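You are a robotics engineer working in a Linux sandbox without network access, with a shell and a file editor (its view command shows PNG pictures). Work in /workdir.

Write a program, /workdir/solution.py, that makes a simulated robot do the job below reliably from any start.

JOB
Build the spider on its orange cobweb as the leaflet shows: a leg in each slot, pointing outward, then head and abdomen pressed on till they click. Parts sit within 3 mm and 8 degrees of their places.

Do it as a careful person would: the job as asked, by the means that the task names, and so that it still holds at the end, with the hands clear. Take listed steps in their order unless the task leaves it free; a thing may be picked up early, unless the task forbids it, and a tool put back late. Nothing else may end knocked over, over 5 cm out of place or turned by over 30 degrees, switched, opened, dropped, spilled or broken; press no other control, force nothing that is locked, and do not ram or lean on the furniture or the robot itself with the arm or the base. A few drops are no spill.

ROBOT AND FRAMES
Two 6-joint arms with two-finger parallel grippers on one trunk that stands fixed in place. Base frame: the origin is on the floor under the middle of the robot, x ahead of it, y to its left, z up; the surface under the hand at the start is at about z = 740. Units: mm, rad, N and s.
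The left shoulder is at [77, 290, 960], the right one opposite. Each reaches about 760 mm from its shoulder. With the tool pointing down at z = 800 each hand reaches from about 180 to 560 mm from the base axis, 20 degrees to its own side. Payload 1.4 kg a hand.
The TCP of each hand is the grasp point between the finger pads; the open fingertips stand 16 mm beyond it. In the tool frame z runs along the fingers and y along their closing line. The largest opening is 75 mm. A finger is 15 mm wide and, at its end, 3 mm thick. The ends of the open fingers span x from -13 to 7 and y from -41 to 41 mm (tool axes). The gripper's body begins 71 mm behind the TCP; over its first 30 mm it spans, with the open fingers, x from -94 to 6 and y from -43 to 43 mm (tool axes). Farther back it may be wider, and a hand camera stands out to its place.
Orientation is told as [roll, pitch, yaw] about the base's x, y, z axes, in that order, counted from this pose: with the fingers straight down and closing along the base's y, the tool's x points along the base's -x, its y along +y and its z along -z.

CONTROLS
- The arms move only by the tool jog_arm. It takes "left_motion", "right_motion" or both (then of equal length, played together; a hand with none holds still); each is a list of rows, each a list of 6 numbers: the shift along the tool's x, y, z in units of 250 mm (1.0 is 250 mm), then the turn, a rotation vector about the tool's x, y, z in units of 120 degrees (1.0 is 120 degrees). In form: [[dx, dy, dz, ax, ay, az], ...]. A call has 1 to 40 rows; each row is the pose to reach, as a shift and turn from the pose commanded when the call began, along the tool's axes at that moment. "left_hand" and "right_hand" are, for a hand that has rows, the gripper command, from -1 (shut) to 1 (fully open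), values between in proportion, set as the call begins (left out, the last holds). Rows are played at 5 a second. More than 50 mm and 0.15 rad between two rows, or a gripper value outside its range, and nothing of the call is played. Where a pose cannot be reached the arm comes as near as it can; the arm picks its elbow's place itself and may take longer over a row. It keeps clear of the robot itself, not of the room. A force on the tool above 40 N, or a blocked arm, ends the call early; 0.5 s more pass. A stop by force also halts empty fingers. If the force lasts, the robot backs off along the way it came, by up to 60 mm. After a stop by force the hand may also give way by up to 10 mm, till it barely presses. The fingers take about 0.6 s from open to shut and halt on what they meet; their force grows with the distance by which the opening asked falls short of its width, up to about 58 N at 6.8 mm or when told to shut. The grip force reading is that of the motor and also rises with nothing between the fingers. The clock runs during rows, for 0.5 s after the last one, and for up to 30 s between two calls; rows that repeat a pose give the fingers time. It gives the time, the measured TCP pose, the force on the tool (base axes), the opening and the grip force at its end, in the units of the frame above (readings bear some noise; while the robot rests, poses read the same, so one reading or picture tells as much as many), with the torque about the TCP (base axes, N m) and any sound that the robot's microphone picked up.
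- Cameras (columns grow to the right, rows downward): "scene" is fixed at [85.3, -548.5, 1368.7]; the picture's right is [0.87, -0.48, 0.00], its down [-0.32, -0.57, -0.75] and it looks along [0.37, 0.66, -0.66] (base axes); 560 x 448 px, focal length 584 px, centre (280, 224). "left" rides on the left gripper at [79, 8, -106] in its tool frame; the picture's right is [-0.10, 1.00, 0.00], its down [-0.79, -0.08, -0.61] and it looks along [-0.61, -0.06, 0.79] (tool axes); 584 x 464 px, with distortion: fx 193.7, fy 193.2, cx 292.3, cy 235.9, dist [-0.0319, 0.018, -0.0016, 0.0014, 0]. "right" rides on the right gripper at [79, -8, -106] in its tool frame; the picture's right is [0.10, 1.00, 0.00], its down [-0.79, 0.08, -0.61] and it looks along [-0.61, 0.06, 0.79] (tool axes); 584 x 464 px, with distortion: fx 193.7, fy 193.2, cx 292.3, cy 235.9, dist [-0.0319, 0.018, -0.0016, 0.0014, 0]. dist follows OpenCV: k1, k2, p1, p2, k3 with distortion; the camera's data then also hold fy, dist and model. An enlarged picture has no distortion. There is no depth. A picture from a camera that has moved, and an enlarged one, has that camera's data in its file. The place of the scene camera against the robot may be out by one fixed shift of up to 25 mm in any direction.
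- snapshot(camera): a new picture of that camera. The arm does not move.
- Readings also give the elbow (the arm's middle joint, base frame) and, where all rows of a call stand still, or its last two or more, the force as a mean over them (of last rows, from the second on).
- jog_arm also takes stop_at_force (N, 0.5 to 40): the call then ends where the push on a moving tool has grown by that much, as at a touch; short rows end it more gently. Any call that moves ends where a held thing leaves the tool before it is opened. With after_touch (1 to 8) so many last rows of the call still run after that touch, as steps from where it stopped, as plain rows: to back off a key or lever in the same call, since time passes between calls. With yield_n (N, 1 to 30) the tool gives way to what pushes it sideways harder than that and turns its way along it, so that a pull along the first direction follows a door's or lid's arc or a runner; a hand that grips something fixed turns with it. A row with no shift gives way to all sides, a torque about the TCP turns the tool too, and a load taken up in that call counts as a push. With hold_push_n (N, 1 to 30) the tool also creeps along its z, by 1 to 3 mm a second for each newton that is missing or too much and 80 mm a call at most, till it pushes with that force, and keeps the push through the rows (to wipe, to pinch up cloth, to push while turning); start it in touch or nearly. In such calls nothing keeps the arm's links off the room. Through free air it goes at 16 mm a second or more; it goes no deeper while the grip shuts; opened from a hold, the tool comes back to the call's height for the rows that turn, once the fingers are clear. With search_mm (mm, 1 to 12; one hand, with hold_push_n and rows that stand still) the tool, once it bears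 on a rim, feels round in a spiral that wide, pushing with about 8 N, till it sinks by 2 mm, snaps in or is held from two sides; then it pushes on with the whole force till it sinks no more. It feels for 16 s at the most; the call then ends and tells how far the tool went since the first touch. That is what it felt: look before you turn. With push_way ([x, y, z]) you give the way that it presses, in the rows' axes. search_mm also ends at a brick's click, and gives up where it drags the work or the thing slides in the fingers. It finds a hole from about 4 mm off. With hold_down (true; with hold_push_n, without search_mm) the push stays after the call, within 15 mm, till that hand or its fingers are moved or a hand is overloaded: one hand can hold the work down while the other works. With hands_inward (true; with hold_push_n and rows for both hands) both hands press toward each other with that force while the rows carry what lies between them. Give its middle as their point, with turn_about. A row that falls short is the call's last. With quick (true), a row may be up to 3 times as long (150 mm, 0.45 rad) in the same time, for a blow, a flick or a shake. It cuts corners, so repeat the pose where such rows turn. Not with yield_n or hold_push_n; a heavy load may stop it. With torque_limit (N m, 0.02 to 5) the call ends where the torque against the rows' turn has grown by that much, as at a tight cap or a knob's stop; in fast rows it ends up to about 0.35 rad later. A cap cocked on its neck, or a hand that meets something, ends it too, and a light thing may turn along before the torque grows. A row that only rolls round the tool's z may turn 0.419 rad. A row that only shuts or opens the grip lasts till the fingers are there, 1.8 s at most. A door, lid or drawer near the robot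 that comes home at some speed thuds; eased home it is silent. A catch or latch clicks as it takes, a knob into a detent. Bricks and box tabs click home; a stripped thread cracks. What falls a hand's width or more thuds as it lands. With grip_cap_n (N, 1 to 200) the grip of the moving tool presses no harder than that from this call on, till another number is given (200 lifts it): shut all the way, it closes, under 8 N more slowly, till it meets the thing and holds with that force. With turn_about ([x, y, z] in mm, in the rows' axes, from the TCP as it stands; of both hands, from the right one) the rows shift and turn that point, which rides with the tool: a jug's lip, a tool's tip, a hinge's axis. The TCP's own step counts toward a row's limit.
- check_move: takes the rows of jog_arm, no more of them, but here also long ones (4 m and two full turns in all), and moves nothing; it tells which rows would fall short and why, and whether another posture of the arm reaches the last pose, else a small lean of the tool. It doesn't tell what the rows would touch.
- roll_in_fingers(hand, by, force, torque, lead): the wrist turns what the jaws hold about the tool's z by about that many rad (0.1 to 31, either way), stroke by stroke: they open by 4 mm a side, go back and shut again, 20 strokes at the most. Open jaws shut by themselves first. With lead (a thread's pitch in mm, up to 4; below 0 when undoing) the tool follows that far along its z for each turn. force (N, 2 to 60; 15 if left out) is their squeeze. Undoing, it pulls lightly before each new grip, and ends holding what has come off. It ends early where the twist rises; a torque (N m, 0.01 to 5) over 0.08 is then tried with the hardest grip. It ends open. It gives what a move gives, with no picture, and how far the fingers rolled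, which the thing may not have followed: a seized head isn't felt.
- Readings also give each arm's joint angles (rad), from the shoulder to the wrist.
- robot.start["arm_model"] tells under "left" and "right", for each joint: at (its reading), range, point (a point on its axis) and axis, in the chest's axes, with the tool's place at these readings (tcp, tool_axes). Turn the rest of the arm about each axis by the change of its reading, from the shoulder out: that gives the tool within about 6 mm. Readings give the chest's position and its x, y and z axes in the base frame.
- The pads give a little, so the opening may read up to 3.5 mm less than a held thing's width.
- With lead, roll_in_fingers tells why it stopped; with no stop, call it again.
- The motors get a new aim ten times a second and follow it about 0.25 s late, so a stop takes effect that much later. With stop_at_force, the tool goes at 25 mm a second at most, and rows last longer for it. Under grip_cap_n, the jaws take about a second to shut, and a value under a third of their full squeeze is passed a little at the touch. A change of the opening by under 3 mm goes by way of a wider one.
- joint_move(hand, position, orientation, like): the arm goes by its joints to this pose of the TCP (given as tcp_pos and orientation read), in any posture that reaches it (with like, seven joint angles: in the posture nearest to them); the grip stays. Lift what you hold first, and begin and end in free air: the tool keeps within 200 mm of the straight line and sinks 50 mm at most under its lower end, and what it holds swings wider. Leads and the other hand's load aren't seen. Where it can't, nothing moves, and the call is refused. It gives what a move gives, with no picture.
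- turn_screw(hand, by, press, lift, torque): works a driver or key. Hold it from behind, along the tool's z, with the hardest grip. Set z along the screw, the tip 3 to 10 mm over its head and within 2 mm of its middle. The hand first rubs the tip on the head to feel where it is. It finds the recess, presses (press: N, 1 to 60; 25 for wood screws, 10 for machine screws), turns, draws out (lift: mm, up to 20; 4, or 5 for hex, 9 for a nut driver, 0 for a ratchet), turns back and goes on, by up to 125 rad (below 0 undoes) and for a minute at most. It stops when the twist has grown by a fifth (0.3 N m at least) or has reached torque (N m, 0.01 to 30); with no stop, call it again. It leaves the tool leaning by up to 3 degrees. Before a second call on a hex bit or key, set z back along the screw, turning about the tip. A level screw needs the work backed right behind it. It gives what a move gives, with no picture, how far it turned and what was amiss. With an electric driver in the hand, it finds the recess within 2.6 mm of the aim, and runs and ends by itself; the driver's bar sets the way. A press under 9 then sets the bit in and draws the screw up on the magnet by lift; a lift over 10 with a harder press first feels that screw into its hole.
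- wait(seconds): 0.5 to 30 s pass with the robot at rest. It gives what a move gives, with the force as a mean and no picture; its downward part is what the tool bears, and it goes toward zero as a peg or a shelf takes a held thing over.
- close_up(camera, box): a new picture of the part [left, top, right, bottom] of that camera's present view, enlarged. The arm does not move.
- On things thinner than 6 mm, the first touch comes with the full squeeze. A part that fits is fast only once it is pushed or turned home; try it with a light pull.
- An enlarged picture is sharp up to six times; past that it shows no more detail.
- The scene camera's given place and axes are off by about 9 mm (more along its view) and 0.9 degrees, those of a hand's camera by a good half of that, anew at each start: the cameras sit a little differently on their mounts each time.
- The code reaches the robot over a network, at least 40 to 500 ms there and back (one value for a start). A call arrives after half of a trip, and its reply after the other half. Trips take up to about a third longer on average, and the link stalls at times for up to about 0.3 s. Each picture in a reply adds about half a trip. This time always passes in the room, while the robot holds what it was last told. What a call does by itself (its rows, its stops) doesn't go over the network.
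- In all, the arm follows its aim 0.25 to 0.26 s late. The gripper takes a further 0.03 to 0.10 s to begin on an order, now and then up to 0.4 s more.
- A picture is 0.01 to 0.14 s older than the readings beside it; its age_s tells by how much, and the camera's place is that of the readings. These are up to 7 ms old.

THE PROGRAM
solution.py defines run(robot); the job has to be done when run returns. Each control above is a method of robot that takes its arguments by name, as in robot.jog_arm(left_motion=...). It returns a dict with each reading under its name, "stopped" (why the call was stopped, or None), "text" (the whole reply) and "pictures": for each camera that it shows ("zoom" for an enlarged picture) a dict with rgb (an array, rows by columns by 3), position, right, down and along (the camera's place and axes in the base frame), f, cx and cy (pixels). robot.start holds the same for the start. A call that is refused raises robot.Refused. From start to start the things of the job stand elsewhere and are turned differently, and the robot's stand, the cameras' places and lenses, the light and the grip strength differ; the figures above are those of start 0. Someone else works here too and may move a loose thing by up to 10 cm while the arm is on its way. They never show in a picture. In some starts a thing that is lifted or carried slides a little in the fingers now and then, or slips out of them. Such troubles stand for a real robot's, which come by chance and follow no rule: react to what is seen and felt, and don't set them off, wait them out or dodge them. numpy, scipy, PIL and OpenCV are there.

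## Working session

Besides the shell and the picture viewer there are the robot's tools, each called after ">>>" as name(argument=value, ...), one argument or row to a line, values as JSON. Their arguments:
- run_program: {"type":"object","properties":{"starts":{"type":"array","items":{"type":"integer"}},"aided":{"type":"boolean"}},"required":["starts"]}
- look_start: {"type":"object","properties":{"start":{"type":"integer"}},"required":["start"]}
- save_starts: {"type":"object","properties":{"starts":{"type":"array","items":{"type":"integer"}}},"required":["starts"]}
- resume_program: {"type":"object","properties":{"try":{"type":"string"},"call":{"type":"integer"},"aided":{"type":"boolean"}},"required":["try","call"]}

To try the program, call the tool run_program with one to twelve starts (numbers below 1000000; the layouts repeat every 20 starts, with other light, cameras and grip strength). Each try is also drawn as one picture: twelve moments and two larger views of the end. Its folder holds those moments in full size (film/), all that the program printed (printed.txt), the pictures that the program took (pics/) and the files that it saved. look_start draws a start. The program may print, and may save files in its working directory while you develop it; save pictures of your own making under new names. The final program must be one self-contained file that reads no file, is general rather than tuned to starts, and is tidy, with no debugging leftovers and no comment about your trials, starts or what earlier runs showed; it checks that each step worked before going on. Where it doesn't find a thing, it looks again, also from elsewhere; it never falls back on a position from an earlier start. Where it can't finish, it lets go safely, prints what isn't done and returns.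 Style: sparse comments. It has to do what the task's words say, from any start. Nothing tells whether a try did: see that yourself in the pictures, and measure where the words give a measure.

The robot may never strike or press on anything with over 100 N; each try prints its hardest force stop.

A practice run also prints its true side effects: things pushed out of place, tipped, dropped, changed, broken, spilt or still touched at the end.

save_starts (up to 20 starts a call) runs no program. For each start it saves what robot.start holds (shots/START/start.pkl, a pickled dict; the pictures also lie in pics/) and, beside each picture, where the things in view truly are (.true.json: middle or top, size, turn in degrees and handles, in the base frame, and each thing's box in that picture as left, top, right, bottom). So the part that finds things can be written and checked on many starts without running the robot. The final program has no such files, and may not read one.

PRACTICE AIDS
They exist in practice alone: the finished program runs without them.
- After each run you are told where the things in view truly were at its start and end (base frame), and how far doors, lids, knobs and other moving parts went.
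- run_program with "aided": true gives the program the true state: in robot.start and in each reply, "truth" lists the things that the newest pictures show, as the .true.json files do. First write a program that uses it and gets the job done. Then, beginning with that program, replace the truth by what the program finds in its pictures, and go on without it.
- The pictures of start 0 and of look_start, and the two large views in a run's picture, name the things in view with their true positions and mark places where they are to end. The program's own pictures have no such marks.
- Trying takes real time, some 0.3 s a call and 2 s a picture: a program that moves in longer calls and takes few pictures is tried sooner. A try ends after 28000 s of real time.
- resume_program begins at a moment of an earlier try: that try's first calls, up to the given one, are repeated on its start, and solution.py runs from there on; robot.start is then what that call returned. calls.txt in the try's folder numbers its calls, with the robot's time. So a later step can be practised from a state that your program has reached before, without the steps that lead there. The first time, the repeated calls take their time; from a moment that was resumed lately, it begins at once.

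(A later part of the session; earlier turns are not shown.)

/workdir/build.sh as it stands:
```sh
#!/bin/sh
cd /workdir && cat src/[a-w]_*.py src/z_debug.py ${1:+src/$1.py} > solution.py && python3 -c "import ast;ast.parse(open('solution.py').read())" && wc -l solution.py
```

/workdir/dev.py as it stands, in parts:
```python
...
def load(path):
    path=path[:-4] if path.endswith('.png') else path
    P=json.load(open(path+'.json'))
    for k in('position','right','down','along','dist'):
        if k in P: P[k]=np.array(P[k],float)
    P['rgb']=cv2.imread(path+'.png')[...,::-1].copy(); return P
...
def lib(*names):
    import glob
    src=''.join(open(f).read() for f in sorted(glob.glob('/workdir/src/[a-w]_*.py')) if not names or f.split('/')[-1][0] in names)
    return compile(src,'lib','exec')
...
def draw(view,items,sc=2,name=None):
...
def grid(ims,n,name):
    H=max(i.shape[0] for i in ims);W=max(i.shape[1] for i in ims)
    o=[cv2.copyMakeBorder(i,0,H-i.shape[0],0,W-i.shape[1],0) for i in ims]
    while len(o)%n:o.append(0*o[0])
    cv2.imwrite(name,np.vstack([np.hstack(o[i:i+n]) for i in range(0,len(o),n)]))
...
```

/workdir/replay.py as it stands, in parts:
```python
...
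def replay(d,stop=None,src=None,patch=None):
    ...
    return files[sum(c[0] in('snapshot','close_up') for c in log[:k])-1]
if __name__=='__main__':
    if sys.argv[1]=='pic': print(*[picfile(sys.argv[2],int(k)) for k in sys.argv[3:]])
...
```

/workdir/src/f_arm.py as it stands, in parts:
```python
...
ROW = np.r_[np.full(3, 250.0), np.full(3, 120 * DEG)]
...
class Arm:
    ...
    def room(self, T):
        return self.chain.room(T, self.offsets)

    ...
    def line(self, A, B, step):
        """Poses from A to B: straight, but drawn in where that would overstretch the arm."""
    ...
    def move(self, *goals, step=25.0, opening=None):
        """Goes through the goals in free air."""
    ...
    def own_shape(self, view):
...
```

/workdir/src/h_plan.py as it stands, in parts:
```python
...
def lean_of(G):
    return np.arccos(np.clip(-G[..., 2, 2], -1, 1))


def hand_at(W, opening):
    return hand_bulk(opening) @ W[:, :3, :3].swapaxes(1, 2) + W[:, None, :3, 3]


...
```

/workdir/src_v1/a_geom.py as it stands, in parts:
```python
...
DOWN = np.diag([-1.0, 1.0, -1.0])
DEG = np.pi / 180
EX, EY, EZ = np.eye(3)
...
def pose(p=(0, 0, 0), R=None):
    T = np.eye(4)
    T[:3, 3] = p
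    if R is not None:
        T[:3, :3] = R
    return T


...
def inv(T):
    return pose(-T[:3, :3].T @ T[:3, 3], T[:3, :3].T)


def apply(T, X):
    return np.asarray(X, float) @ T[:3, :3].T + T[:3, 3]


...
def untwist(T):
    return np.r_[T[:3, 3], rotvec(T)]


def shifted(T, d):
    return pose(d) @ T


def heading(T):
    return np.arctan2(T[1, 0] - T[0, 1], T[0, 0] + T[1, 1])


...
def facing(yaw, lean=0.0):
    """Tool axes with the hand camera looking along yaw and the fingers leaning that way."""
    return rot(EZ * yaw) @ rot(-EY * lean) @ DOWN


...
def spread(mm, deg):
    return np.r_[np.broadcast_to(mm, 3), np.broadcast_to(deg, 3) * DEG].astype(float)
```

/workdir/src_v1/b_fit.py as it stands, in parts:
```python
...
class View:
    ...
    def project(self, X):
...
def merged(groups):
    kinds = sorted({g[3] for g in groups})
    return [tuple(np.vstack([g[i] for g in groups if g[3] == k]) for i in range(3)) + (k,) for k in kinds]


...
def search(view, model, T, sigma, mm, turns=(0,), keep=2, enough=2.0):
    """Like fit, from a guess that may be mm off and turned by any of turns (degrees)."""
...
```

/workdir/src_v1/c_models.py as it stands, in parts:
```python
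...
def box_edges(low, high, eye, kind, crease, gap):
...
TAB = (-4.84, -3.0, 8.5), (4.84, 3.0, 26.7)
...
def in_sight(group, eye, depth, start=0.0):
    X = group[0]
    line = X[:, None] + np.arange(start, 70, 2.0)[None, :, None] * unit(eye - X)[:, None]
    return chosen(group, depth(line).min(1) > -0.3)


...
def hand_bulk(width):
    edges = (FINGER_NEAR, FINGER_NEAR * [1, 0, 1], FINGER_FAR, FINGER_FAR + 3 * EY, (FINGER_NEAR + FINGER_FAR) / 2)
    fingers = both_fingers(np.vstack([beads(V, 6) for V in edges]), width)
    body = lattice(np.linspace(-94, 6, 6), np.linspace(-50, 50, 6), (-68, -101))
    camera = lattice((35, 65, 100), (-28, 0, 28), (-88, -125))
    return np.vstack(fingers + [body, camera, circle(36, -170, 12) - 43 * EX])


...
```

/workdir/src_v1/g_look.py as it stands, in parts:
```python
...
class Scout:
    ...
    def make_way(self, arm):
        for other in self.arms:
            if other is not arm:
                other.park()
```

View /workdir/pics/a.png

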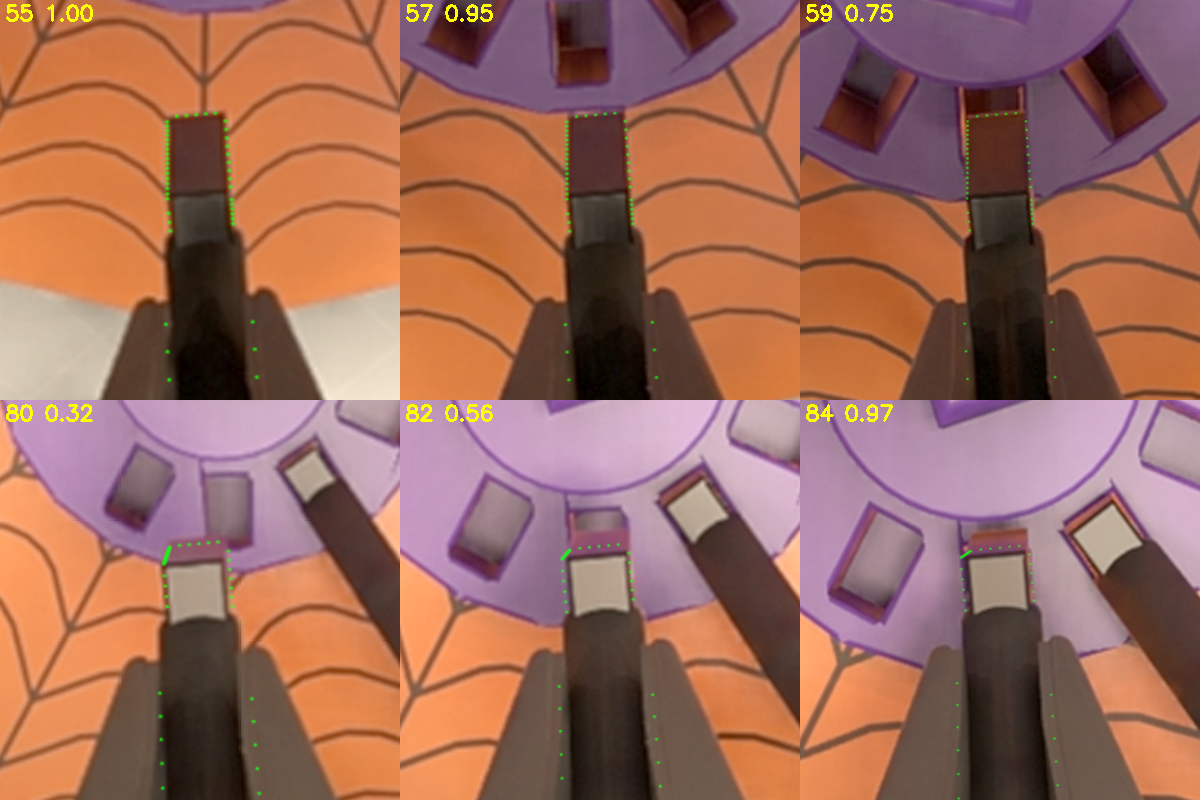

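```bash
cd /workdir; cat > q5.py <<'E'
import sys,re,glob,numpy as np
for d in sorted(glob.glob(sys.argv[1])):
    out=[];cur=None
    for l in open(d+'/said.txt'):
        w=l.split()
        if len(w)<2: continue
        if w[1] in('LEG','PART'):
            cur=[w[0],w[2][0] if w[1]=='LEG' else w[2],w[-1],[],0];out.append(cur)
        elif cur and w[1]=='in':
            v=np.array(re.search(r'\[(.*)\]',l).group(1).split(),float);cur[3].append((float(w[3]),v))
        elif cur and w[1]=='DOWN': cur[4]+=1
    print(d[-7:],'tries',''.join(str(min(c[4],9)) for c in out))
    for c in out:
        if c[3] and (c[4]>3 or any(s>0.6 and (np.hypot(v[0],v[2])>3.2 or abs(v[4])>3.5) for s,v in c[3][:3])):
            print('   ',c[0],c[1],c[2],'n',c[4],*['%.2f(%.1f %.1f p%.1f y%.1f)'%(s,v[0],v[2],v[4],v[5]) for s,v in c[3][:4]])
E
python3 q5.py 'runs/01[56]_*'
```

```text
_start0 tries 2111142111
    #153 l 10 n 4 0.58(0.9 -3.3 p2.1 y-0.3) 0.10(-1.0 -2.9 p-2.4 y-0.1) 0.39(-0.9 -3.1 p0.7 y0.1) 0.45(-1.0 -3.5 p0.5 y0.1)
    #184 l 0 n 2 0.82(0.6 -3.4 p3.9 y-0.5) 0.72(0.8 -2.3 p2.2 y-0.9) 0.74(0.6 -1.8 p2.5 y-0.7)
start12 tries 4111111111
    #23 r 5 n 4 1.00(0.3 -1.4 p1.7 y0.2) 0.51(-0.1 -0.2 p0.8 y0.0) 0.61(-0.5 -2.1 p-0.8 y0.1) 0.56(-0.1 -0.1 p0.0 y0.1)
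    #185 head 0 n 1 0.63(2.2 -3.0 p-1.0 y0.4) 0.39(-0.2 -0.2 p0.6 y0.4) 0.26(0.3 -0.8 p0.3 y0.9)
    #205 abdomen 5 n 1 0.77(-0.1 -4.9 p0.0 y-0.4) 0.79(0.1 -0.3 p-0.3 y0.5) 0.74(0.0 -0.7 p-0.2 y0.3)
_start3 tries 1311112311
    #101 l 10 n 1 0.73(0.7 1.1 p0.4 y-0.1) 0.67(-1.2 -3.1 p3.5 y-0.1)
_start6 tries 2411113111
    #74 r 0 n 4 0.98(-0.4 -1.5 p1.1 y0.6) 0.50(-0.7 -2.4 p-0.3 y-0.1) 0.41(0.2 -0.9 p0.9 y0.3) 0.38(0.1 -0.6 p0.7 y0.2)
start21 tries 111111119
    #166 r 0 n 1 1.00(0.8 -1.4 p2.5 y0.7) 0.90(0.6 -1.2 p3.0 y0.6) 0.67(-1.2 -0.9 p-4.3 y-0.5) 0.32(5.4 -4.1 p0.4 y-0.1)
    #200 head 20 n 45 0.52(-0.5 -1.4 p0.1 y-9.9) 0.52(0.4 -0.5 p-0.7 y0.0) 0.36(-0.1 -0.0 p-0.3 y0.2) 0.32(-0.2 0.3 p-0.1 y-0.2)
start22 tries 1111122121
    #23 r 0 n 1 1.00(0.3 -0.3 p1.6 y-0.0) 0.98(0.5 -0.7 p1.1 y0.1) 0.67(-1.1 -2.4 p-4.5 y-0.1)
    #86 r 0 n 1 1.00(0.5 -0.5 p2.0 y0.0) 0.93(0.5 -0.5 p2.1 y-0.0) 0.95(-1.0 7.3 p-6.7 y0.1)
start24 tries 1211111111
    #149 l 0 n 1 1.00(0.6 0.0 p1.6 y-0.5) 1.00(0.7 -0.4 p1.8 y-0.5) 0.78(-1.0 -3.3 p-2.8 y-0.1)
    #209 r 5 n 1 1.00(0.7 -0.7 p2.7 y0.6) 1.00(0.9 -1.4 p3.6 y0.9) 0.52(-0.1 -1.8 p-0.6 y0.1)
start25 tries 1114111719
    #95 l 10 n 4 1.00(0.5 -0.1 p1.6 y-0.4) 1.00(0.6 -0.2 p1.7 y-0.6) 1.00(0.1 -0.2 p0.0 y-0.4) 1.00(0.3 -0.5 p0.3 y-0.3)
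    #192 r 10 n 7 0.97(0.8 0.4 p1.7 y0.1) 0.58(-2.2 -0.3 p6.4 y0.6) 0.50(0.8 2.3 p-0.7 y0.1) 0.62(-0.3 -1.3 p0.9 y-0.0)
    #264 abdomen 0 n 45 0.85(0.0 -4.4 p-0.0 y0.1) 0.82(-0.2 0.0 p0.3 y-0.5) 0.85(-0.3 -0.4 p0.4 y-0.5) 0.89(-0.4 -0.6 p0.5 y-0.6)
start27 tries 1211111111
    #36 r 0 n 1 1.00(0.2 -2.1 p1.7 y-0.0) 0.96(0.2 -1.6 p1.3 y-0.1) 0.79(-0.8 -4.1 p-2.5 y0.2)
    #146 l 0 n 1 1.00(0.6 -0.9 p2.5 y0.0) 0.98(0.1 0.8 p0.4 y-0.0) 0.72(-2.2 3.3 p-12.1 y0.2)
    #187 r 0 n 1 1.00(0.6 -3.4 p3.0 y-0.1) 0.95(-0.0 -1.4 p1.4 y-0.1) 0.52(-0.8 -2.5 p-1.4 y-0.1)
start28 tries 1111111111
    #73 r 10 n 1 0.85(0.6 -1.1 p2.5 y0.7) 0.73(0.7 -1.6 p3.2 y1.0) 0.83(1.0 0.3 p3.6 y1.1)
    #172 r 0 n 1 0.88(0.3 -3.0 p2.5 y0.6) 0.81(-0.3 -0.9 p0.4 y0.0) 0.72(-0.2 -4.8 p2.1 y0.7)
start29 tries 1111211121
start30 tries 21024111
    #125 l 5 n 4 0.92(0.5 -0.6 p1.4 y-0.4) 0.99(0.7 -1.1 p1.9 y-0.5) 0.51(-1.5 -3.1 p-2.7 y0.3) 0.35(-0.2 -1.2 p0.4 y-0.1)
    #207 r 20 n 1 0.90(0.5 -0.8 p3.3 y0.7) 0.89(0.7 -1.5 p5.7 y0.7) 0.69(0.6 -0.8 p3.1 y0.8)
start31 tries 2111112111
    #126 l 0 n 1 1.00(0.3 -2.5 p1.6 y-0.4) 1.00(-0.2 -1.9 p2.8 y-0.8) 0.65(-1.2 -4.3 p-3.7 y0.8)
    #261 abdomen 25 n 1 0.78(-0.2 3.5 p-0.1 y-0.0) 0.81(-0.1 0.0 p0.1 y-0.3) 0.82(-0.1 -0.0 p0.1 y-0.2) 0.78(0.0 -0.3 p-0.0 y0.2)
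start33 tries 1111111111
start34 tries 29
    #69 l 20 n 36 0.32(-0.0 -0.1 p-1.7 y-0.0) 0.56(1.1 2.4 p-4.5 y1.0) 0.97(0.2 3.2 p-1.0 y-0.1) 0.70(0.5 2.2 p-0.7 y-0.0)
start35 tries 1732911221
    #35 r 0 n 1 1.00(0.4 -2.3 p2.0 y0.7) 1.00(0.8 -3.3 p2.1 y0.7) 0.71(0.3 -3.2 p2.0 y0.7)
    #56 r 15 n 7 0.85(0.3 -0.8 p0.7 y0.5) 0.95(0.8 -2.5 p4.3 y0.7) 0.95(0.7 0.0 p2.4 y0.7) 0.95(0.5 -0.9 p1.0 y0.8)
    #131 l 5 n 2 1.00(0.6 -0.5 p1.4 y-0.3) 0.90(0.9 -1.8 p3.2 y-1.1) 0.82(-0.3 -5.1 p1.7 y-0.6) 0.79(-0.2 0.9 p0.2 y-0.0)
    #156 l 5 n 10 0.72(0.4 -2.0 p1.6 y-0.4) 0.75(0.5 -2.6 p2.1 y-0.6) 0.75(-0.3 -6.3 p1.8 y-0.9) 1.00(-0.0 -3.0 p1.1 y-0.6)
    #273 r 0 n 2 0.97(0.8 -1.1 p2.9 y0.8) 0.97(1.1 -2.0 p3.9 y1.0) 0.81(0.3 -1.4 p-0.2 y0.5) 0.78(0.1 -1.7 p0.3 y0.4)
```

```bash
cd /workdir; cat > dump.py <<'E'
"""dump.py RUN: stores the state at every see / in_hand in RUN/dump.pkl"""
import sys,pickle,numpy as np,os
import replay as RP
for d in sys.argv[1:]:
    if os.path.exists(d+'/dump.pkl'): continue
    D=[];box={}
    def patch(G):
        ih,see,init=G['Handler'].in_hand,G['Handler'].see,G['Link'].__init__
        def li(self,r): box['R']=r;init(self,r)
        G['Link'].__init__=li
        def base(self,arm): return dict(k=len(G['LOG']),file=box['R'].file,arm=arm.name,gain=arm.gain.copy(),mount=arm.mount.copy(),width=arm.width,camera=arm.camera,filled=list(self.filled),fitted=list(self.fitted),things=dict(self.things),racked={k:list(v) for k,v in self.racked.items()})
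        def f(self,*a,**k):
            h=self.hold;e=dict(base(self,h.arm),kind='hand',name=h.name,T0=h.T.copy(),hold=id(h));box.setdefault('keep',[]).append(h)
            r=ih(self,*a,**k);e.update(T=r.T,share=r.share);D.append(e);return r
        def s(self,arm,name,*a):
            T0=self.things[name];T=None
            try: T=see(self,arm,name,*a);return T
            finally: D.append(dict(base(self,arm),kind='see',name=name,T0=T0,T=T,held=None if not self.hold else self.hold.name))
        G['Handler'].in_hand=f;G['Handler'].see=s
    RP.replay(d,patch=patch)
    pickle.dump(D,open(d+'/dump.pkl','wb'))
E
ls -d runs/016_* | xargs -P2 -n1 env OMP_NUM_THREADS=1 python3 dump.py 2>&1 | grep -v Trying | tr '\n' ' '
```

```text
[] calls 278 pics 83 cpu 39 ['head', 'abdomen'] calls 447 pics 122 cpu 44 [] calls 273 pics 84 cpu 38 ['abdomen'] calls 592 pics 137 cpu 51 [] calls 251 pics 78 cpu 33 [] calls 256 pics 80 cpu 39 [] calls 267 pics 82 cpu 41 ['1 of the legs', 'head', 'abdomen'] calls 236 pics 66 cpu 27 [] calls 284 pics 88 cpu 37 [] calls 248 pics 79 cpu 47 ['7 of the legs', 'head', 'abdomen'] calls 305 pics 72 cpu 47 [] calls 347 pics 99 cpu 33 
```

```bash
cd /workdir; cat > s1.py <<'E'
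from dev import *
import pickle,glob,sys
exec(lib('a','b','c','d','e','f','g','h'))
def mkview(e,masked=True):
    v=View(load(e['file']),e['gain'])
    class A: width=e['width'];mount=e['mount']
    if masked: v.mask=Arm.own_shape(A,v)
    return v
def crop(v,items,T,at,mm,label,size=300):
    im=draw(v,items,3);c=(v.project(apply(T,at))*3);h=int(v.f[0]/T[2,3]*3*mm)
    im=cv2.resize(cv2.getRectSubPix(im,(2*h,2*h),(float(c[0]),float(c[1]))),(size,size),interpolation=cv2.INTER_AREA)
    im=np.uint8(255*(im/255)**0.7);cv2.putText(im,label,(3,16),0,0.5,(0,255,255),1);return im
def holds(name,pat='runs/016_*'):
    for d in sorted(glob.glob(pat)):
        H={}
        for e in pickle.load(open(d+'/dump.pkl','rb')):
            if e['kind']=='hand' and (e['name']==name): H.setdefault(e['hold'],[]).append(e)
        for h in H.values(): yield d[-2:],h
def tab_model(eye):
    g=merged(box_edges(*TAB,eye,'any','any',0.7))[0]
    return [in_sight(g,eye,leg_depth,1.0)]
def pivot(p,mm,deg):
    A=np.eye(6);A[:3,3:]=np.cross(np.eye(3),p)
    return A@np.diag(spread(mm,deg)**2)@A.T
if __name__=='__main__':
    ims=[];res=[]
    for d,h in holds('leg'):
        T0=inv(h[0]['mount'])@h[0]['T0'];row=[]
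        for e in h[:4]:
            v=mkview(e);r=search(v,tab_model,T0,pivot((6,0,33),(0.7,0.4,1.2),(0.4,1.2,0.4)),2.5)
            dd=apply(inv(T0)@r.T,(0,0,8.5))-[0,0,8.5];row.append((r.share,*dd,untwist(inv(T0)@r.T)[4]/DEG))
            if e is h[1]: ims.append((r.share,crop(v,[(tab_model,r.T)],r.T,(0,0,20),16,'%s %d %.2f'%(d,e['k'],r.share))))
        res.append(row[:3]);a=np.array(row)
        if np.ptp(a[:,1:4],axis=0).max()>1.2 or a[:,0].min()<0.5: print(d,h[0]['k'],h[0]['arm'][0],*['%.2f(%.1f %.1f %.1f p%.1f)'%x for x in row])
    a=np.array([r for r in res if len(r)==3]);print(len(a),'mean',a.mean(0),'sd',a.std(0),'within',a.std(1).mean(0),sep='\n')
    ims.sort(key=lambda x:x[0]);grid([i for _,i in ims[:8]+ims[8::24]][:12],4,'pics/a.png')
E
python3 s1.py
```

```text
21 94 r 0.92(1.2 0.3 -0.5 p-1.3) 0.86(1.6 0.4 -1.1 p-1.6) 0.85(2.9 0.4 -0.7 p-3.5)
21 175 r 0.95(1.0 0.2 -0.8 p-0.6) 0.84(1.0 0.2 -0.8 p-0.7) 0.74(-0.5 0.6 1.5 p0.2)
22 55 r 0.94(1.0 0.0 -0.3 p-1.0) 0.86(0.2 -0.1 0.9 p-0.9) 0.71(0.6 0.0 0.2 p-0.7)
22 96 r 0.88(0.8 -0.0 -0.3 p-0.7) 0.83(0.9 0.0 -0.4 p-0.6) 0.69(2.1 -0.2 0.7 p-5.5)
22 139 l 0.71(0.4 0.0 -1.5 p-1.5) 0.74(0.7 -0.1 -1.7 p-1.9) 0.79(0.1 -0.0 -0.4 p-0.5) 0.82(-0.4 -0.0 -0.5 p-0.7)
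22 164 r 0.89(0.5 0.1 -0.5 p0.0) 0.89(0.5 0.0 -0.6 p0.1) 0.80(-1.8 0.2 1.2 p3.7) 0.82(-1.9 -0.2 1.8 p3.0)
24 95 r 0.92(0.3 0.3 -1.4 p-0.9) 0.82(0.3 0.3 -1.5 p-0.7) 0.84(-1.0 -0.1 -0.1 p0.5) 0.85(0.1 0.0 -0.6 p-1.5)
24 138 l 0.93(1.2 -0.1 0.1 p-1.3) 0.87(1.2 -0.1 0.1 p-1.2) 0.80(-0.5 -0.0 0.7 p2.4)
24 199 r 0.95(0.5 0.3 -0.5 p0.1) 0.93(0.4 0.3 -0.5 p0.1) 0.89(-2.0 0.4 -0.2 p4.7)
24 218 r 0.92(1.3 0.3 -0.8 p-1.5) 0.94(0.5 0.4 0.5 p1.5) 0.70(-1.4 0.5 2.0 p2.2)
25 44 r 0.77(-0.6 0.1 0.4 p3.6) 0.74(0.2 0.2 0.6 p1.0) 0.89(-0.1 0.0 1.7 p1.4)
25 104 l 0.93(1.0 -0.2 -0.3 p-1.1) 0.89(0.9 -0.2 -0.2 p-0.9) 0.95(-2.0 0.0 0.4 p5.0) 0.86(1.2 -0.3 -0.5 p-1.1)
25 160 l 0.94(0.3 -0.1 -1.2 p-0.7) 0.88(-1.3 -0.0 -0.5 p2.8) 0.87(-0.2 -0.1 -0.8 p0.5)
25 202 r 0.94(1.2 0.1 0.1 p0.1) 0.80(0.7 0.1 0.3 p1.1) 0.90(0.7 -0.1 0.6 p0.9) 0.84(0.5 -0.0 1.4 p0.9)
27 197 r 0.95(0.5 0.1 -2.0 p-0.5) 0.90(0.2 -0.0 -1.3 p-0.4) 0.89(-3.0 0.1 0.3 p6.0)
28 84 r 0.81(1.2 0.3 -1.1 p-1.6) 0.68(-0.1 0.2 0.4 p1.5) 0.85(0.1 -0.1 -0.3 p-0.8)
28 162 l 0.74(0.5 -0.1 -2.2 p-1.7) 0.70(-0.8 0.1 -0.2 p1.6) 0.91(-0.2 -0.1 -0.8 p-0.8)
29 76 r 0.91(0.5 0.0 -0.4 p-0.6) 0.95(0.7 0.1 -0.7 p-0.7) 0.87(-1.0 -0.2 0.5 p2.1)
29 99 l 0.83(0.2 0.0 -1.1 p-0.7) 0.90(0.1 -0.1 -0.8 p1.1) 0.92(-0.2 0.2 0.4 p1.3)
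29 139 l 0.92(0.3 -0.2 -0.7 p0.5) 0.91(0.5 -0.2 -1.1 p0.2) 0.86(-0.5 0.1 0.4 p1.4) 0.77(-2.1 -0.4 1.3 p4.9)
30 45 r 0.78(-0.7 0.4 0.4 p2.7) 0.67(-0.2 0.4 0.0 p2.0) 0.74(0.5 0.5 -1.3 p0.7) 0.87(0.2 0.2 -0.4 p-0.3)
30 135 l 0.87(0.6 -0.1 -0.0 p0.0) 0.93(0.8 -0.2 -0.5 p-0.2) 0.73(-3.8 -0.4 2.3 p7.0) 0.84(0.6 0.1 0.3 p-0.7)
30 171 r 0.84(1.2 0.3 -0.2 p-1.6) 0.65(1.0 0.3 0.1 p-0.9) 0.67(-0.6 0.7 4.5 p2.9)
31 75 r 0.93(1.2 0.1 -0.7 p-1.7) 0.86(0.2 0.1 0.5 p1.3) 0.91(1.7 0.3 -0.9 p-1.4)
31 155 l 0.82(0.6 0.1 -1.5 p-1.4) 0.81(0.9 0.0 -2.0 p-1.8) 0.84(-2.0 0.4 -0.5 p2.9)
33 70 r 0.91(-0.4 0.0 -0.3 p1.1) 0.91(0.5 0.1 -1.7 p-1.1) 0.83(-1.4 -0.3 -0.4 p1.4)
33 130 l 0.93(0.8 -0.1 0.6 p0.6) 0.88(0.7 0.0 0.8 p0.8) 0.72(-2.5 1.0 -0.2 p1.0)
33 150 l 0.90(0.5 -0.1 -1.4 p-1.1) 0.91(0.6 -0.1 -1.5 p-1.1) 0.90(-1.5 -0.1 -1.1 p3.3)
34 55 l 0.92(0.4 -0.2 -0.5 p-0.0) 0.91(0.6 -0.2 -0.7 p-0.3) 0.91(-0.2 -0.2 -0.2 p1.0) 0.90(-1.0 -0.2 -0.6 p2.1)
34 80 l 0.92(-0.9 0.1 -0.2 p1.3) 0.83(-0.9 -0.1 0.2 p1.4) 0.74(-2.6 -0.7 0.3 p6.0) 0.60(-2.7 -0.3 1.8 p6.1)
35 66 r 0.82(-0.2 0.1 -0.1 p0.7) 0.89(0.1 0.3 -0.5 p0.9) 0.87(2.0 0.4 -1.2 p-2.2) 0.73(-0.0 0.2 -0.7 p1.3)
35 166 l 0.77(0.1 0.1 -0.6 p-0.0) 0.72(0.2 0.0 -0.8 p-0.1) 0.60(-1.4 -0.4 -1.5 p2.8) 0.80(-0.4 -0.5 -2.2 p0.8)
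35 263 r 0.89(0.0 0.3 -1.1 p-0.3) 0.76(-1.1 -0.1 1.2 p1.3) 0.80(-2.2 -0.0 0.7 p5.1)
89
mean
[[ 0.89  0.57  0.06 -0.57 -0.43]
 [ 0.85  0.5   0.06 -0.49 -0.23]
 [ 0.82 -0.04  0.07 -0.12  0.59]]
sd
[[0.07 0.56 0.15 0.61 0.99]
 [0.08 0.61 0.16 0.69 1.01]
 [0.08 1.17 0.28 0.91 1.95]]
within
[0.05 0.43 0.09 0.36 0.79]
```

View /workdir/pics/a.png

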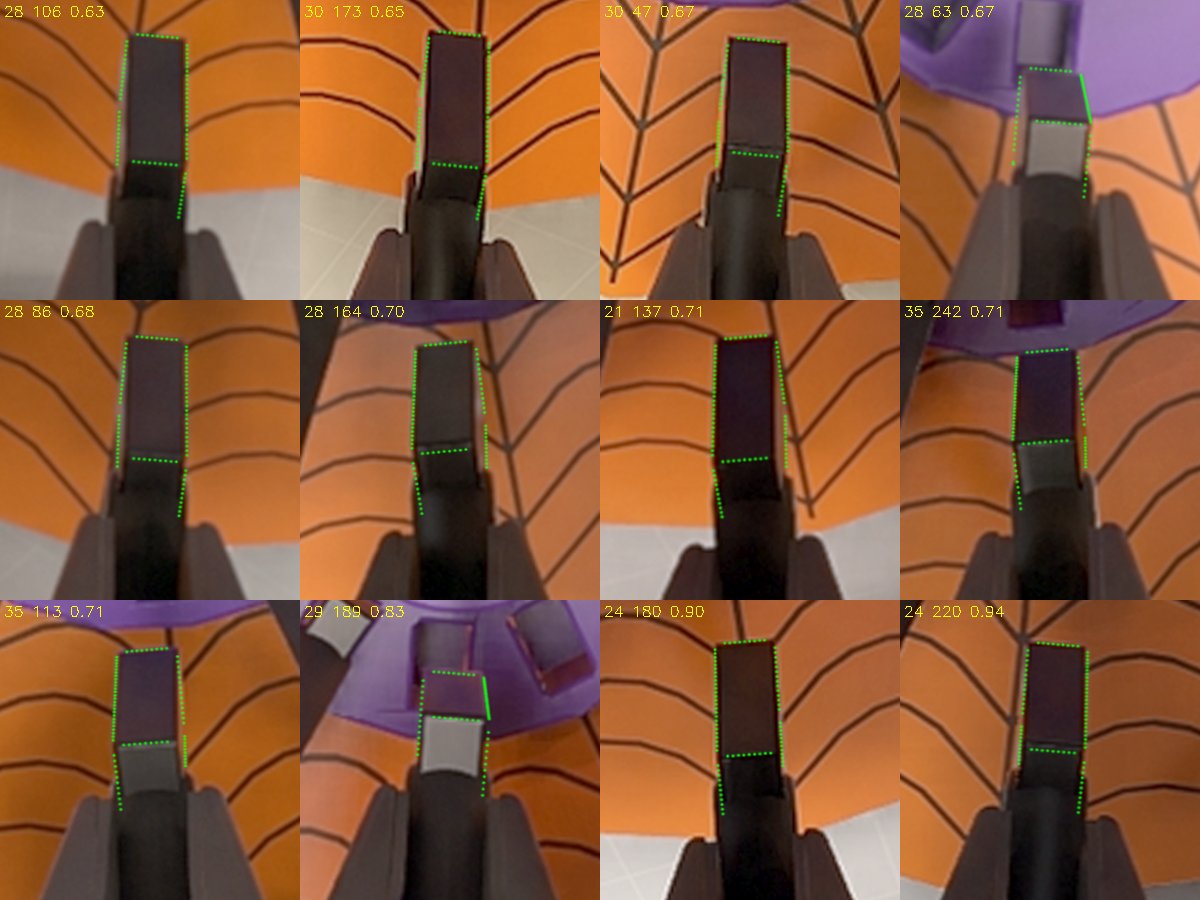

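```bash
cd /workdir; cat > src/x6.py <<'E'
@guarded
def run(robot):
    j = Scout(robot)
    out = []
    for arm in j.arms:
        j.make_way(arm)
        arm.move(pose((330, 60 * arm.side, 900), facing(0)))
        for y in (-80, 40, 160, 240):
            for z in (765, 810):
                for lean in (0, 25):
                    for yaw in range(0, 360, 30):
                        P = [pose((x, y * arm.side, z), facing(yaw * DEG, lean * DEG)) for x in np.arange(345, 180, -5.0)]
                        ok = arm.room(np.array(P)) > 0.02
                        if not ok[:12].all(): continue
                        P = P[:np.argmin(np.r_[ok, False])]
                        pre = arm.line(arm.read, shifted(P[0], 100 * EZ), 500)
                        pre = [pre[k] for k in np.linspace(0, len(pre) - 1, 5).astype(int)[1:]]
                        rows = [(untwist(inv(arm.read) @ T) / ROW).tolist() for T in pre + P]
                        try: t = robot.check_move(**{arm.name + "_motion": rows})["text"]
                        except robot.Refused as e: t = "REFUSED " + str(e)
                        out.append((arm.name, y * arm.side, z, lean, yaw, P, t))
    _pk.dump(out, open("probe.pkl", "wb"))
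    print(len(out))
E
./build.sh x6
```

```text
1644 solution.py
```

>>> run_program(
  starts=[0],
)

```text
start 0: the program ran to its end; ended at 35 s after 256 calls; force stops 0; side effects: none; picture: runs/017_start0/film.png
truly, at the start (base frame, mm): cobweb stand middle [388.0, -3.0, 760.0], turned -93.0 degrees; spider leg middle [338.0, 154.0, 772.0], turned 90.0 degrees; spider leg middle [380.0, 154.0, 772.0], turned 90.0 degrees; spider leg middle [422.0, 154.0, 772.0], turned 90.0 degrees; spider leg middle [464.0, 154.0, 772.0], turned 90.0 degrees; spider leg middle [338.0, -190.0, 772.0], turned -90.0 degrees; spider leg middle [380.0, -190.0, 772.0], turned -90.0 degrees; spider leg middle [422.0, -190.0, 772.0], turned -90.0 degrees; spider leg middle [464.0, -190.0, 772.0], turned -90.0 degrees; spider head middle [263.0, 145.0, 753.0], turned 0.0 degrees; spider abdomen middle [223.0, -85.0, 761.0], turned 91.0 degrees; backbone middle [351.0, -338.0, 758.0], turned -70.0 degrees; leg bone middle [464.0, -331.0, 767.0], turned 180.0 degrees; ribcage middle [271.0, -358.0, 765.0], turned -98.0 degrees; leg bone middle [464.0, -369.0, 767.0], turned 180.0 degrees; grinning skull middle [352.0, -428.0, 773.0], turned -105.0 degrees
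truly, at the end (base frame, mm): cobweb stand middle [388.0, -3.0, 760.0], turned -93.0 degrees; spider leg middle [338.0, 154.0, 772.0], turned 90.0 degrees; spider leg middle [380.0, 154.0, 772.0], turned 90.0 degrees; spider leg middle [422.0, 154.0, 772.0], turned 90.0 degrees; spider leg middle [464.0, 154.0, 772.0], turned 90.0 degrees; spider leg middle [338.0, -190.0, 772.0], turned -90.0 degrees; spider leg middle [380.0, -190.0, 772.0], turned -90.0 degrees; spider leg middle [422.0, -190.0, 772.0], turned -90.0 degrees; spider leg middle [464.0, -190.0, 772.0], turned -90.0 degrees; spider head middle [263.0, 145.0, 753.0], turned 0.0 degrees; spider abdomen middle [223.0, -85.0, 761.0], turned 91.0 degrees; backbone middle [351.0, -338.0, 758.0], turned -70.0 degrees; leaflet middle [657.0, -52.0, 873.0], turned -81.0 degrees; leg bone middle [464.0, -331.0, 767.0], turned 180.0 degrees; ribcage middle [271.0, -358.0, 765.0], turned -98.0 degrees; leg bone middle [464.0, -369.0, 767.0], turned 180.0 degrees
252
calls 4 pics 0 cpu 5
```

```bash
cd /workdir; python3 - <<'E'
import pickle,re,collections
O=pickle.load(open('runs/017_start0/probe.pkl','rb'))
C=collections.Counter(re.sub(r'-?[\d.]+','#',o[6])[:110] for o in O)
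for k,v in C.most_common(8):print(v,k)
print([o[6] for o in O if 'body' in o[6]][3][:900])
E
```

```text
26 every row is in reach
22 left hand would fall short: row #, #, #, #, #, #, #, # (row #: the arm would meet the robot's body; short by #
20 left hand would fall short: row #, #, #, #, #, #, # (row #: the arm would meet the robot's body; short by # mm
19 right hand would fall short: row #, #, #, #, #, #, #, # (row #: the arm would meet the robot's body; short by 
19 right hand would fall short: row #, #, #, #, #, #, # (row #: the arm would meet the robot's body; short by # m
15 left hand would fall short: row #, #, # (row #: the arm would meet the robot's body; short by # mm and # rad; 
14 right hand would fall short: row #, #, # (row #: the arm would meet the robot's body; short by # mm and # rad;
10 right hand would fall short: row #, #, #, #, #, #, #, #, # (row #: the arm would meet the robot's body; short 
left hand would fall short: row 30, 31, 32, 33, 34, 35, 36, 37 (row 30: the arm would meet the robot's body; short by 6.0 mm and 0.0 rad; no clear posture reaches the last pose from here)
```

```bash
cd /workdir; cat > s2.py <<'E'
from dev import *
import re,pickle
exec(lib('a','b','c','d','e','f','g','h'))
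O=pickle.load(open('runs/017_start0/probe.pkl','rb'))
D={};data=[]
for name,y,z,lean,yaw,P,t in O:
    m=re.search(r'\(row (\d+): ([^;)]*)(?:; short by ([\d.]+) mm)?',t)
    if not m: v='  .';data.append((name,P[-1],False))
    elif 'body' in m.group(2) and int(m.group(1))>5:
        T=P[int(m.group(1))-5];v='%3.0f'%(T[0,3]+float(m.group(3) or 0));data.append((name,shifted(T,EX*float(m.group(3) or 0)),True))
    else: v='  ?'
    D.setdefault((name,y,z,lean),{})[yaw]=v
for k,v in D.items():
    if k[0]=='left': print('%5d %d %2d'%k[1:],*[v.get(a,'   ') for a in range(0,360,30)])
pickle.dump(data,open('probe1.pkl','wb'))
E
python3 s2.py
```

```text
  -80 765  0   . 199   .                 275 263 226   ? 200
  -80 765 25 307 297                     247 247 226 235 288
  -80 810  0   ? 198   .                 261 254   ?   ?   ?
  -80 810 25 193 218                       ? 224 225 231 220
   40 765  0   . 199 220                 275 264 226 221 200
   40 765 25 307 297   .                 247 247 226 235 288
   40 810  0   . 198 218                 262 255 223 218 198
   40 810 25 193 218   .                 216 224 226 232 219
  160 765  0   . 199 220   .             275 264 227 220 200
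  160 765 25 307 297 252                     247 227 235 288
  160 810  0   . 199 218   .             263 256 224 218 199
  160 810 25 193 219 230                     225 226 232 225
  240 765  0 199 200 220 227                 264 227 221 200
  240 765 25 307 297 252   .                 247 227 236 289
  240 810  0 205 199 219 224                 256 224 219 207
  240 810 25 245 219 230   .                 225 227 232 228
```

```bash
cd /workdir; cat > s3.py <<'E'
from dev import *
import re,pickle
exec(lib('a','b','c','d','e','f','g','h'))
from scipy.optimize import least_squares
data=pickle.load(open('probe1.pkl','rb'))
seen={}
for n,T,b in data:
    if b and abs(T[1,3])<170: seen.setdefault((n,round(T[2,3]),round(lean_of(T)/DEG),round(heading(T@pose(R=DOWN))/DEG/30)*30),T)
keys=sorted(seen);W=np.array([seen[k] for k in keys]);B=hand_bulk(75)
def dist(p):
    X=hand_at(W,75);dx=X[...,0]-p[0];dz=X[...,2]-p[1]
    d=np.where((dx>0)&(dz>0),np.hypot(dx,dz),np.maximum(dx,dz));return d.min(1),d.argmin(1)
for p0 in ((185,860),(170,860),(160,870)):
    r=least_squares(lambda p:dist(p)[0]-p[2],[*p0,10],loss='soft_l1',f_scale=3);print(r.x,r.cost)
d,i=dist((185,860))
for k,T,a,b in zip(keys,W,d,i):
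    if k[0]=='left' or k[3] in (60,90,120):print(k,'x%.0f'%T[0,3],'gap %.0f'%a,B[b].round())
E
python3 s3.py
```

```text
[180.13 863.66 -15.46] 714.8293312150305
[183.17 866.7  -18.5 ] 714.8159916384162
[204.68 888.21 -40.01] 714.8158745766633
('left', 765, 0, -150) x275 gap -16 [-94. -50. -68.]
('left', 765, 0, -120) x263 gap -12 [-94. -50. -68.]
('left', 765, 0, -90) x226 gap -24 [  8. -66. -62.]
('left', 765, 0, -60) x221 gap -25 [  8. -66. -62.]
('left', 765, 0, -30) x200 gap -24 [  8. -66. -62.]
('left', 765, 0, 30) x199 gap -25 [  8.  66. -62.]
('left', 765, 0, 60) x220 gap -26 [  8.  66. -62.]
('left', 765, 25, -150) x247 gap -5 [-85. -44. -59.]
('left', 765, 25, -120) x247 gap -3 [-85. -44. -59.]
('left', 765, 25, -90) x226 gap -24 [  8. -66. -62.]
('left', 765, 25, -60) x235 gap -38 [100. -28. -88.]
('left', 765, 25, -30) x288 gap -24 [ 100.  -28. -125.]
('left', 765, 25, 0) x307 gap -21 [ 100.  -28. -125.]
('left', 765, 25, 30) x297 gap -24 [ 100.   28. -125.]
('left', 765, 25, 60) x252 gap -24 [ 100.   28. -125.]
('left', 810, 0, -150) x261 gap -2 [-66. -41. -48.]
('left', 810, 0, -120) x254 gap -2 [-66. -44. -48.]
('left', 810, 0, -90) x223 gap -15 [  7. -54. -35.]
('left', 810, 0, -60) x218 gap -15 [  7. -52. -29.]
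('left', 810, 0, -30) x198 gap -19 [  7. -52. -29.]
('left', 810, 0, 30) x198 gap -19 [  7.  52. -29.]
('left', 810, 0, 60) x218 gap -15 [  7.  52. -29.]
('left', 810, 25, -150) x216 gap -11 [-37. -42. -22.]
('left', 810, 25, -120) x224 gap -9 [-37. -42. -22.]
('left', 810, 25, -90) x225 gap -16 [  7. -56. -40.]
('left', 810, 25, -60) x231 gap -14 [  7. -56. -40.]
('left', 810, 25, -30) x220 gap -14 [  7. -56. -40.]
('left', 810, 25, 0) x193 gap -16 [  7.  56. -40.]
('left', 810, 25, 30) x218 gap -16 [  7.  56. -40.]
('left', 810, 25, 60) x230 gap -15 [  7.  56. -40.]
('right', 765, 0, 60) x221 gap -25 [  8.  66. -62.]
('right', 765, 0, 90) x227 gap -24 [  8.  66. -62.]
('right', 765, 0, 120) x264 gap -11 [-94.  50. -68.]
('right', 765, 25, 60) x236 gap -37 [100.  28. -88.]
('right', 765, 25, 90) x227 gap -24 [  8.  66. -62.]
('right', 765, 25, 120) x247 gap -3 [-85.  44. -59.]
('right', 810, 0, 60) x219 gap -15 [  7.  54. -35.]
('right', 810, 0, 90) x224 gap -15 [  7.  54. -35.]
('right', 810, 0, 120) x257 gap 1 [-71.  44. -51.]
('right', 810, 25, 60) x232 gap -13 [  7.  56. -40.]
('right', 810, 25, 90) x226 gap -15 [  7.  56. -40.]
('right', 810, 25, 120) x225 gap -8 [-37.  42. -22.]
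```

```bash
cd /workdir; cat > s4.py <<'E'
from s1 import *
ims=[]
for d in sorted(glob.glob('runs/016_*')):
    D=pickle.load(open(d+'/dump.pkl','rb'));o=[]
    for i,e in enumerate(D):
        if e['name']=='head' and e['kind']=='see' and e['T'] is not None:
            T=inv(e['camera'])@e['T'];eye=inv(T)[:3,3];az=np.degrees(np.arctan2(eye[0],-eye[1]))
            o.append('see az%.0f %.1f>%.1f'%(az,heading(e['T0'])/DEG,heading(e['T'])/DEG))
        if e['name']=='head' and e['kind']=='hand' and D[i-1]['kind']=='see' and D[i-1]['name']=='head':
            o.append('hand %.2f %.1f'%(e['share'],untwist(inv(e['T0'])@e['T'])[5]/DEG))
            if abs(az)>80:
                p=D[i-1];ims.append(crop(mkview(p),[(head_model,T)],T,(0,0,14),30,d[-2:]+' see'))
                T=inv(e['mount'])@e['T'];ims.append(crop(mkview(e),[(head_model,T)],T,(0,0,14),30,d[-2:]+' hand'))
    print(d[-2:],*o,sep=' | ')
grid(ims[:12],4,'pics/a.png')
E
python3 s4.py
```

```text
21 | see az-117 85.4>85.6 | hand 0.32 -0.0 | see az-117 -13.8>-13.1 | see az-67 -13.1>-18.0 | hand 0.52 -9.9
22 | see az-113 8.5>10.0 | hand 0.64 0.1 | see az-97 68.4>68.2 | see az108 68.2>68.0 | hand 0.84 0.3
24 | see az-96 -95.6>-96.0 | hand 0.62 -0.2 | see az-94 -95.5>-95.9 | see az-93 -95.9>-96.0 | hand 0.88 0.6
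25 | see az-102 -29.3>-30.5 | hand 0.78 -0.1
27 | see az88 122.5>124.0 | hand 0.84 -0.2
28 | see az95 174.6>173.0 | hand 0.86 -1.9
29 | see az113 -111.0>-115.0 | hand 0.80 -0.3
30
31 | see az51 125.2>127.3 | hand 0.78 -0.1 | see az58 85.5>85.3 | see az-94 85.3>85.0 | hand 0.76 2.6
33 | see az-108 71.6>70.0 | hand 0.88 0.8
34
35 | see az79 9.0>9.9 | hand 0.80 -1.1
```

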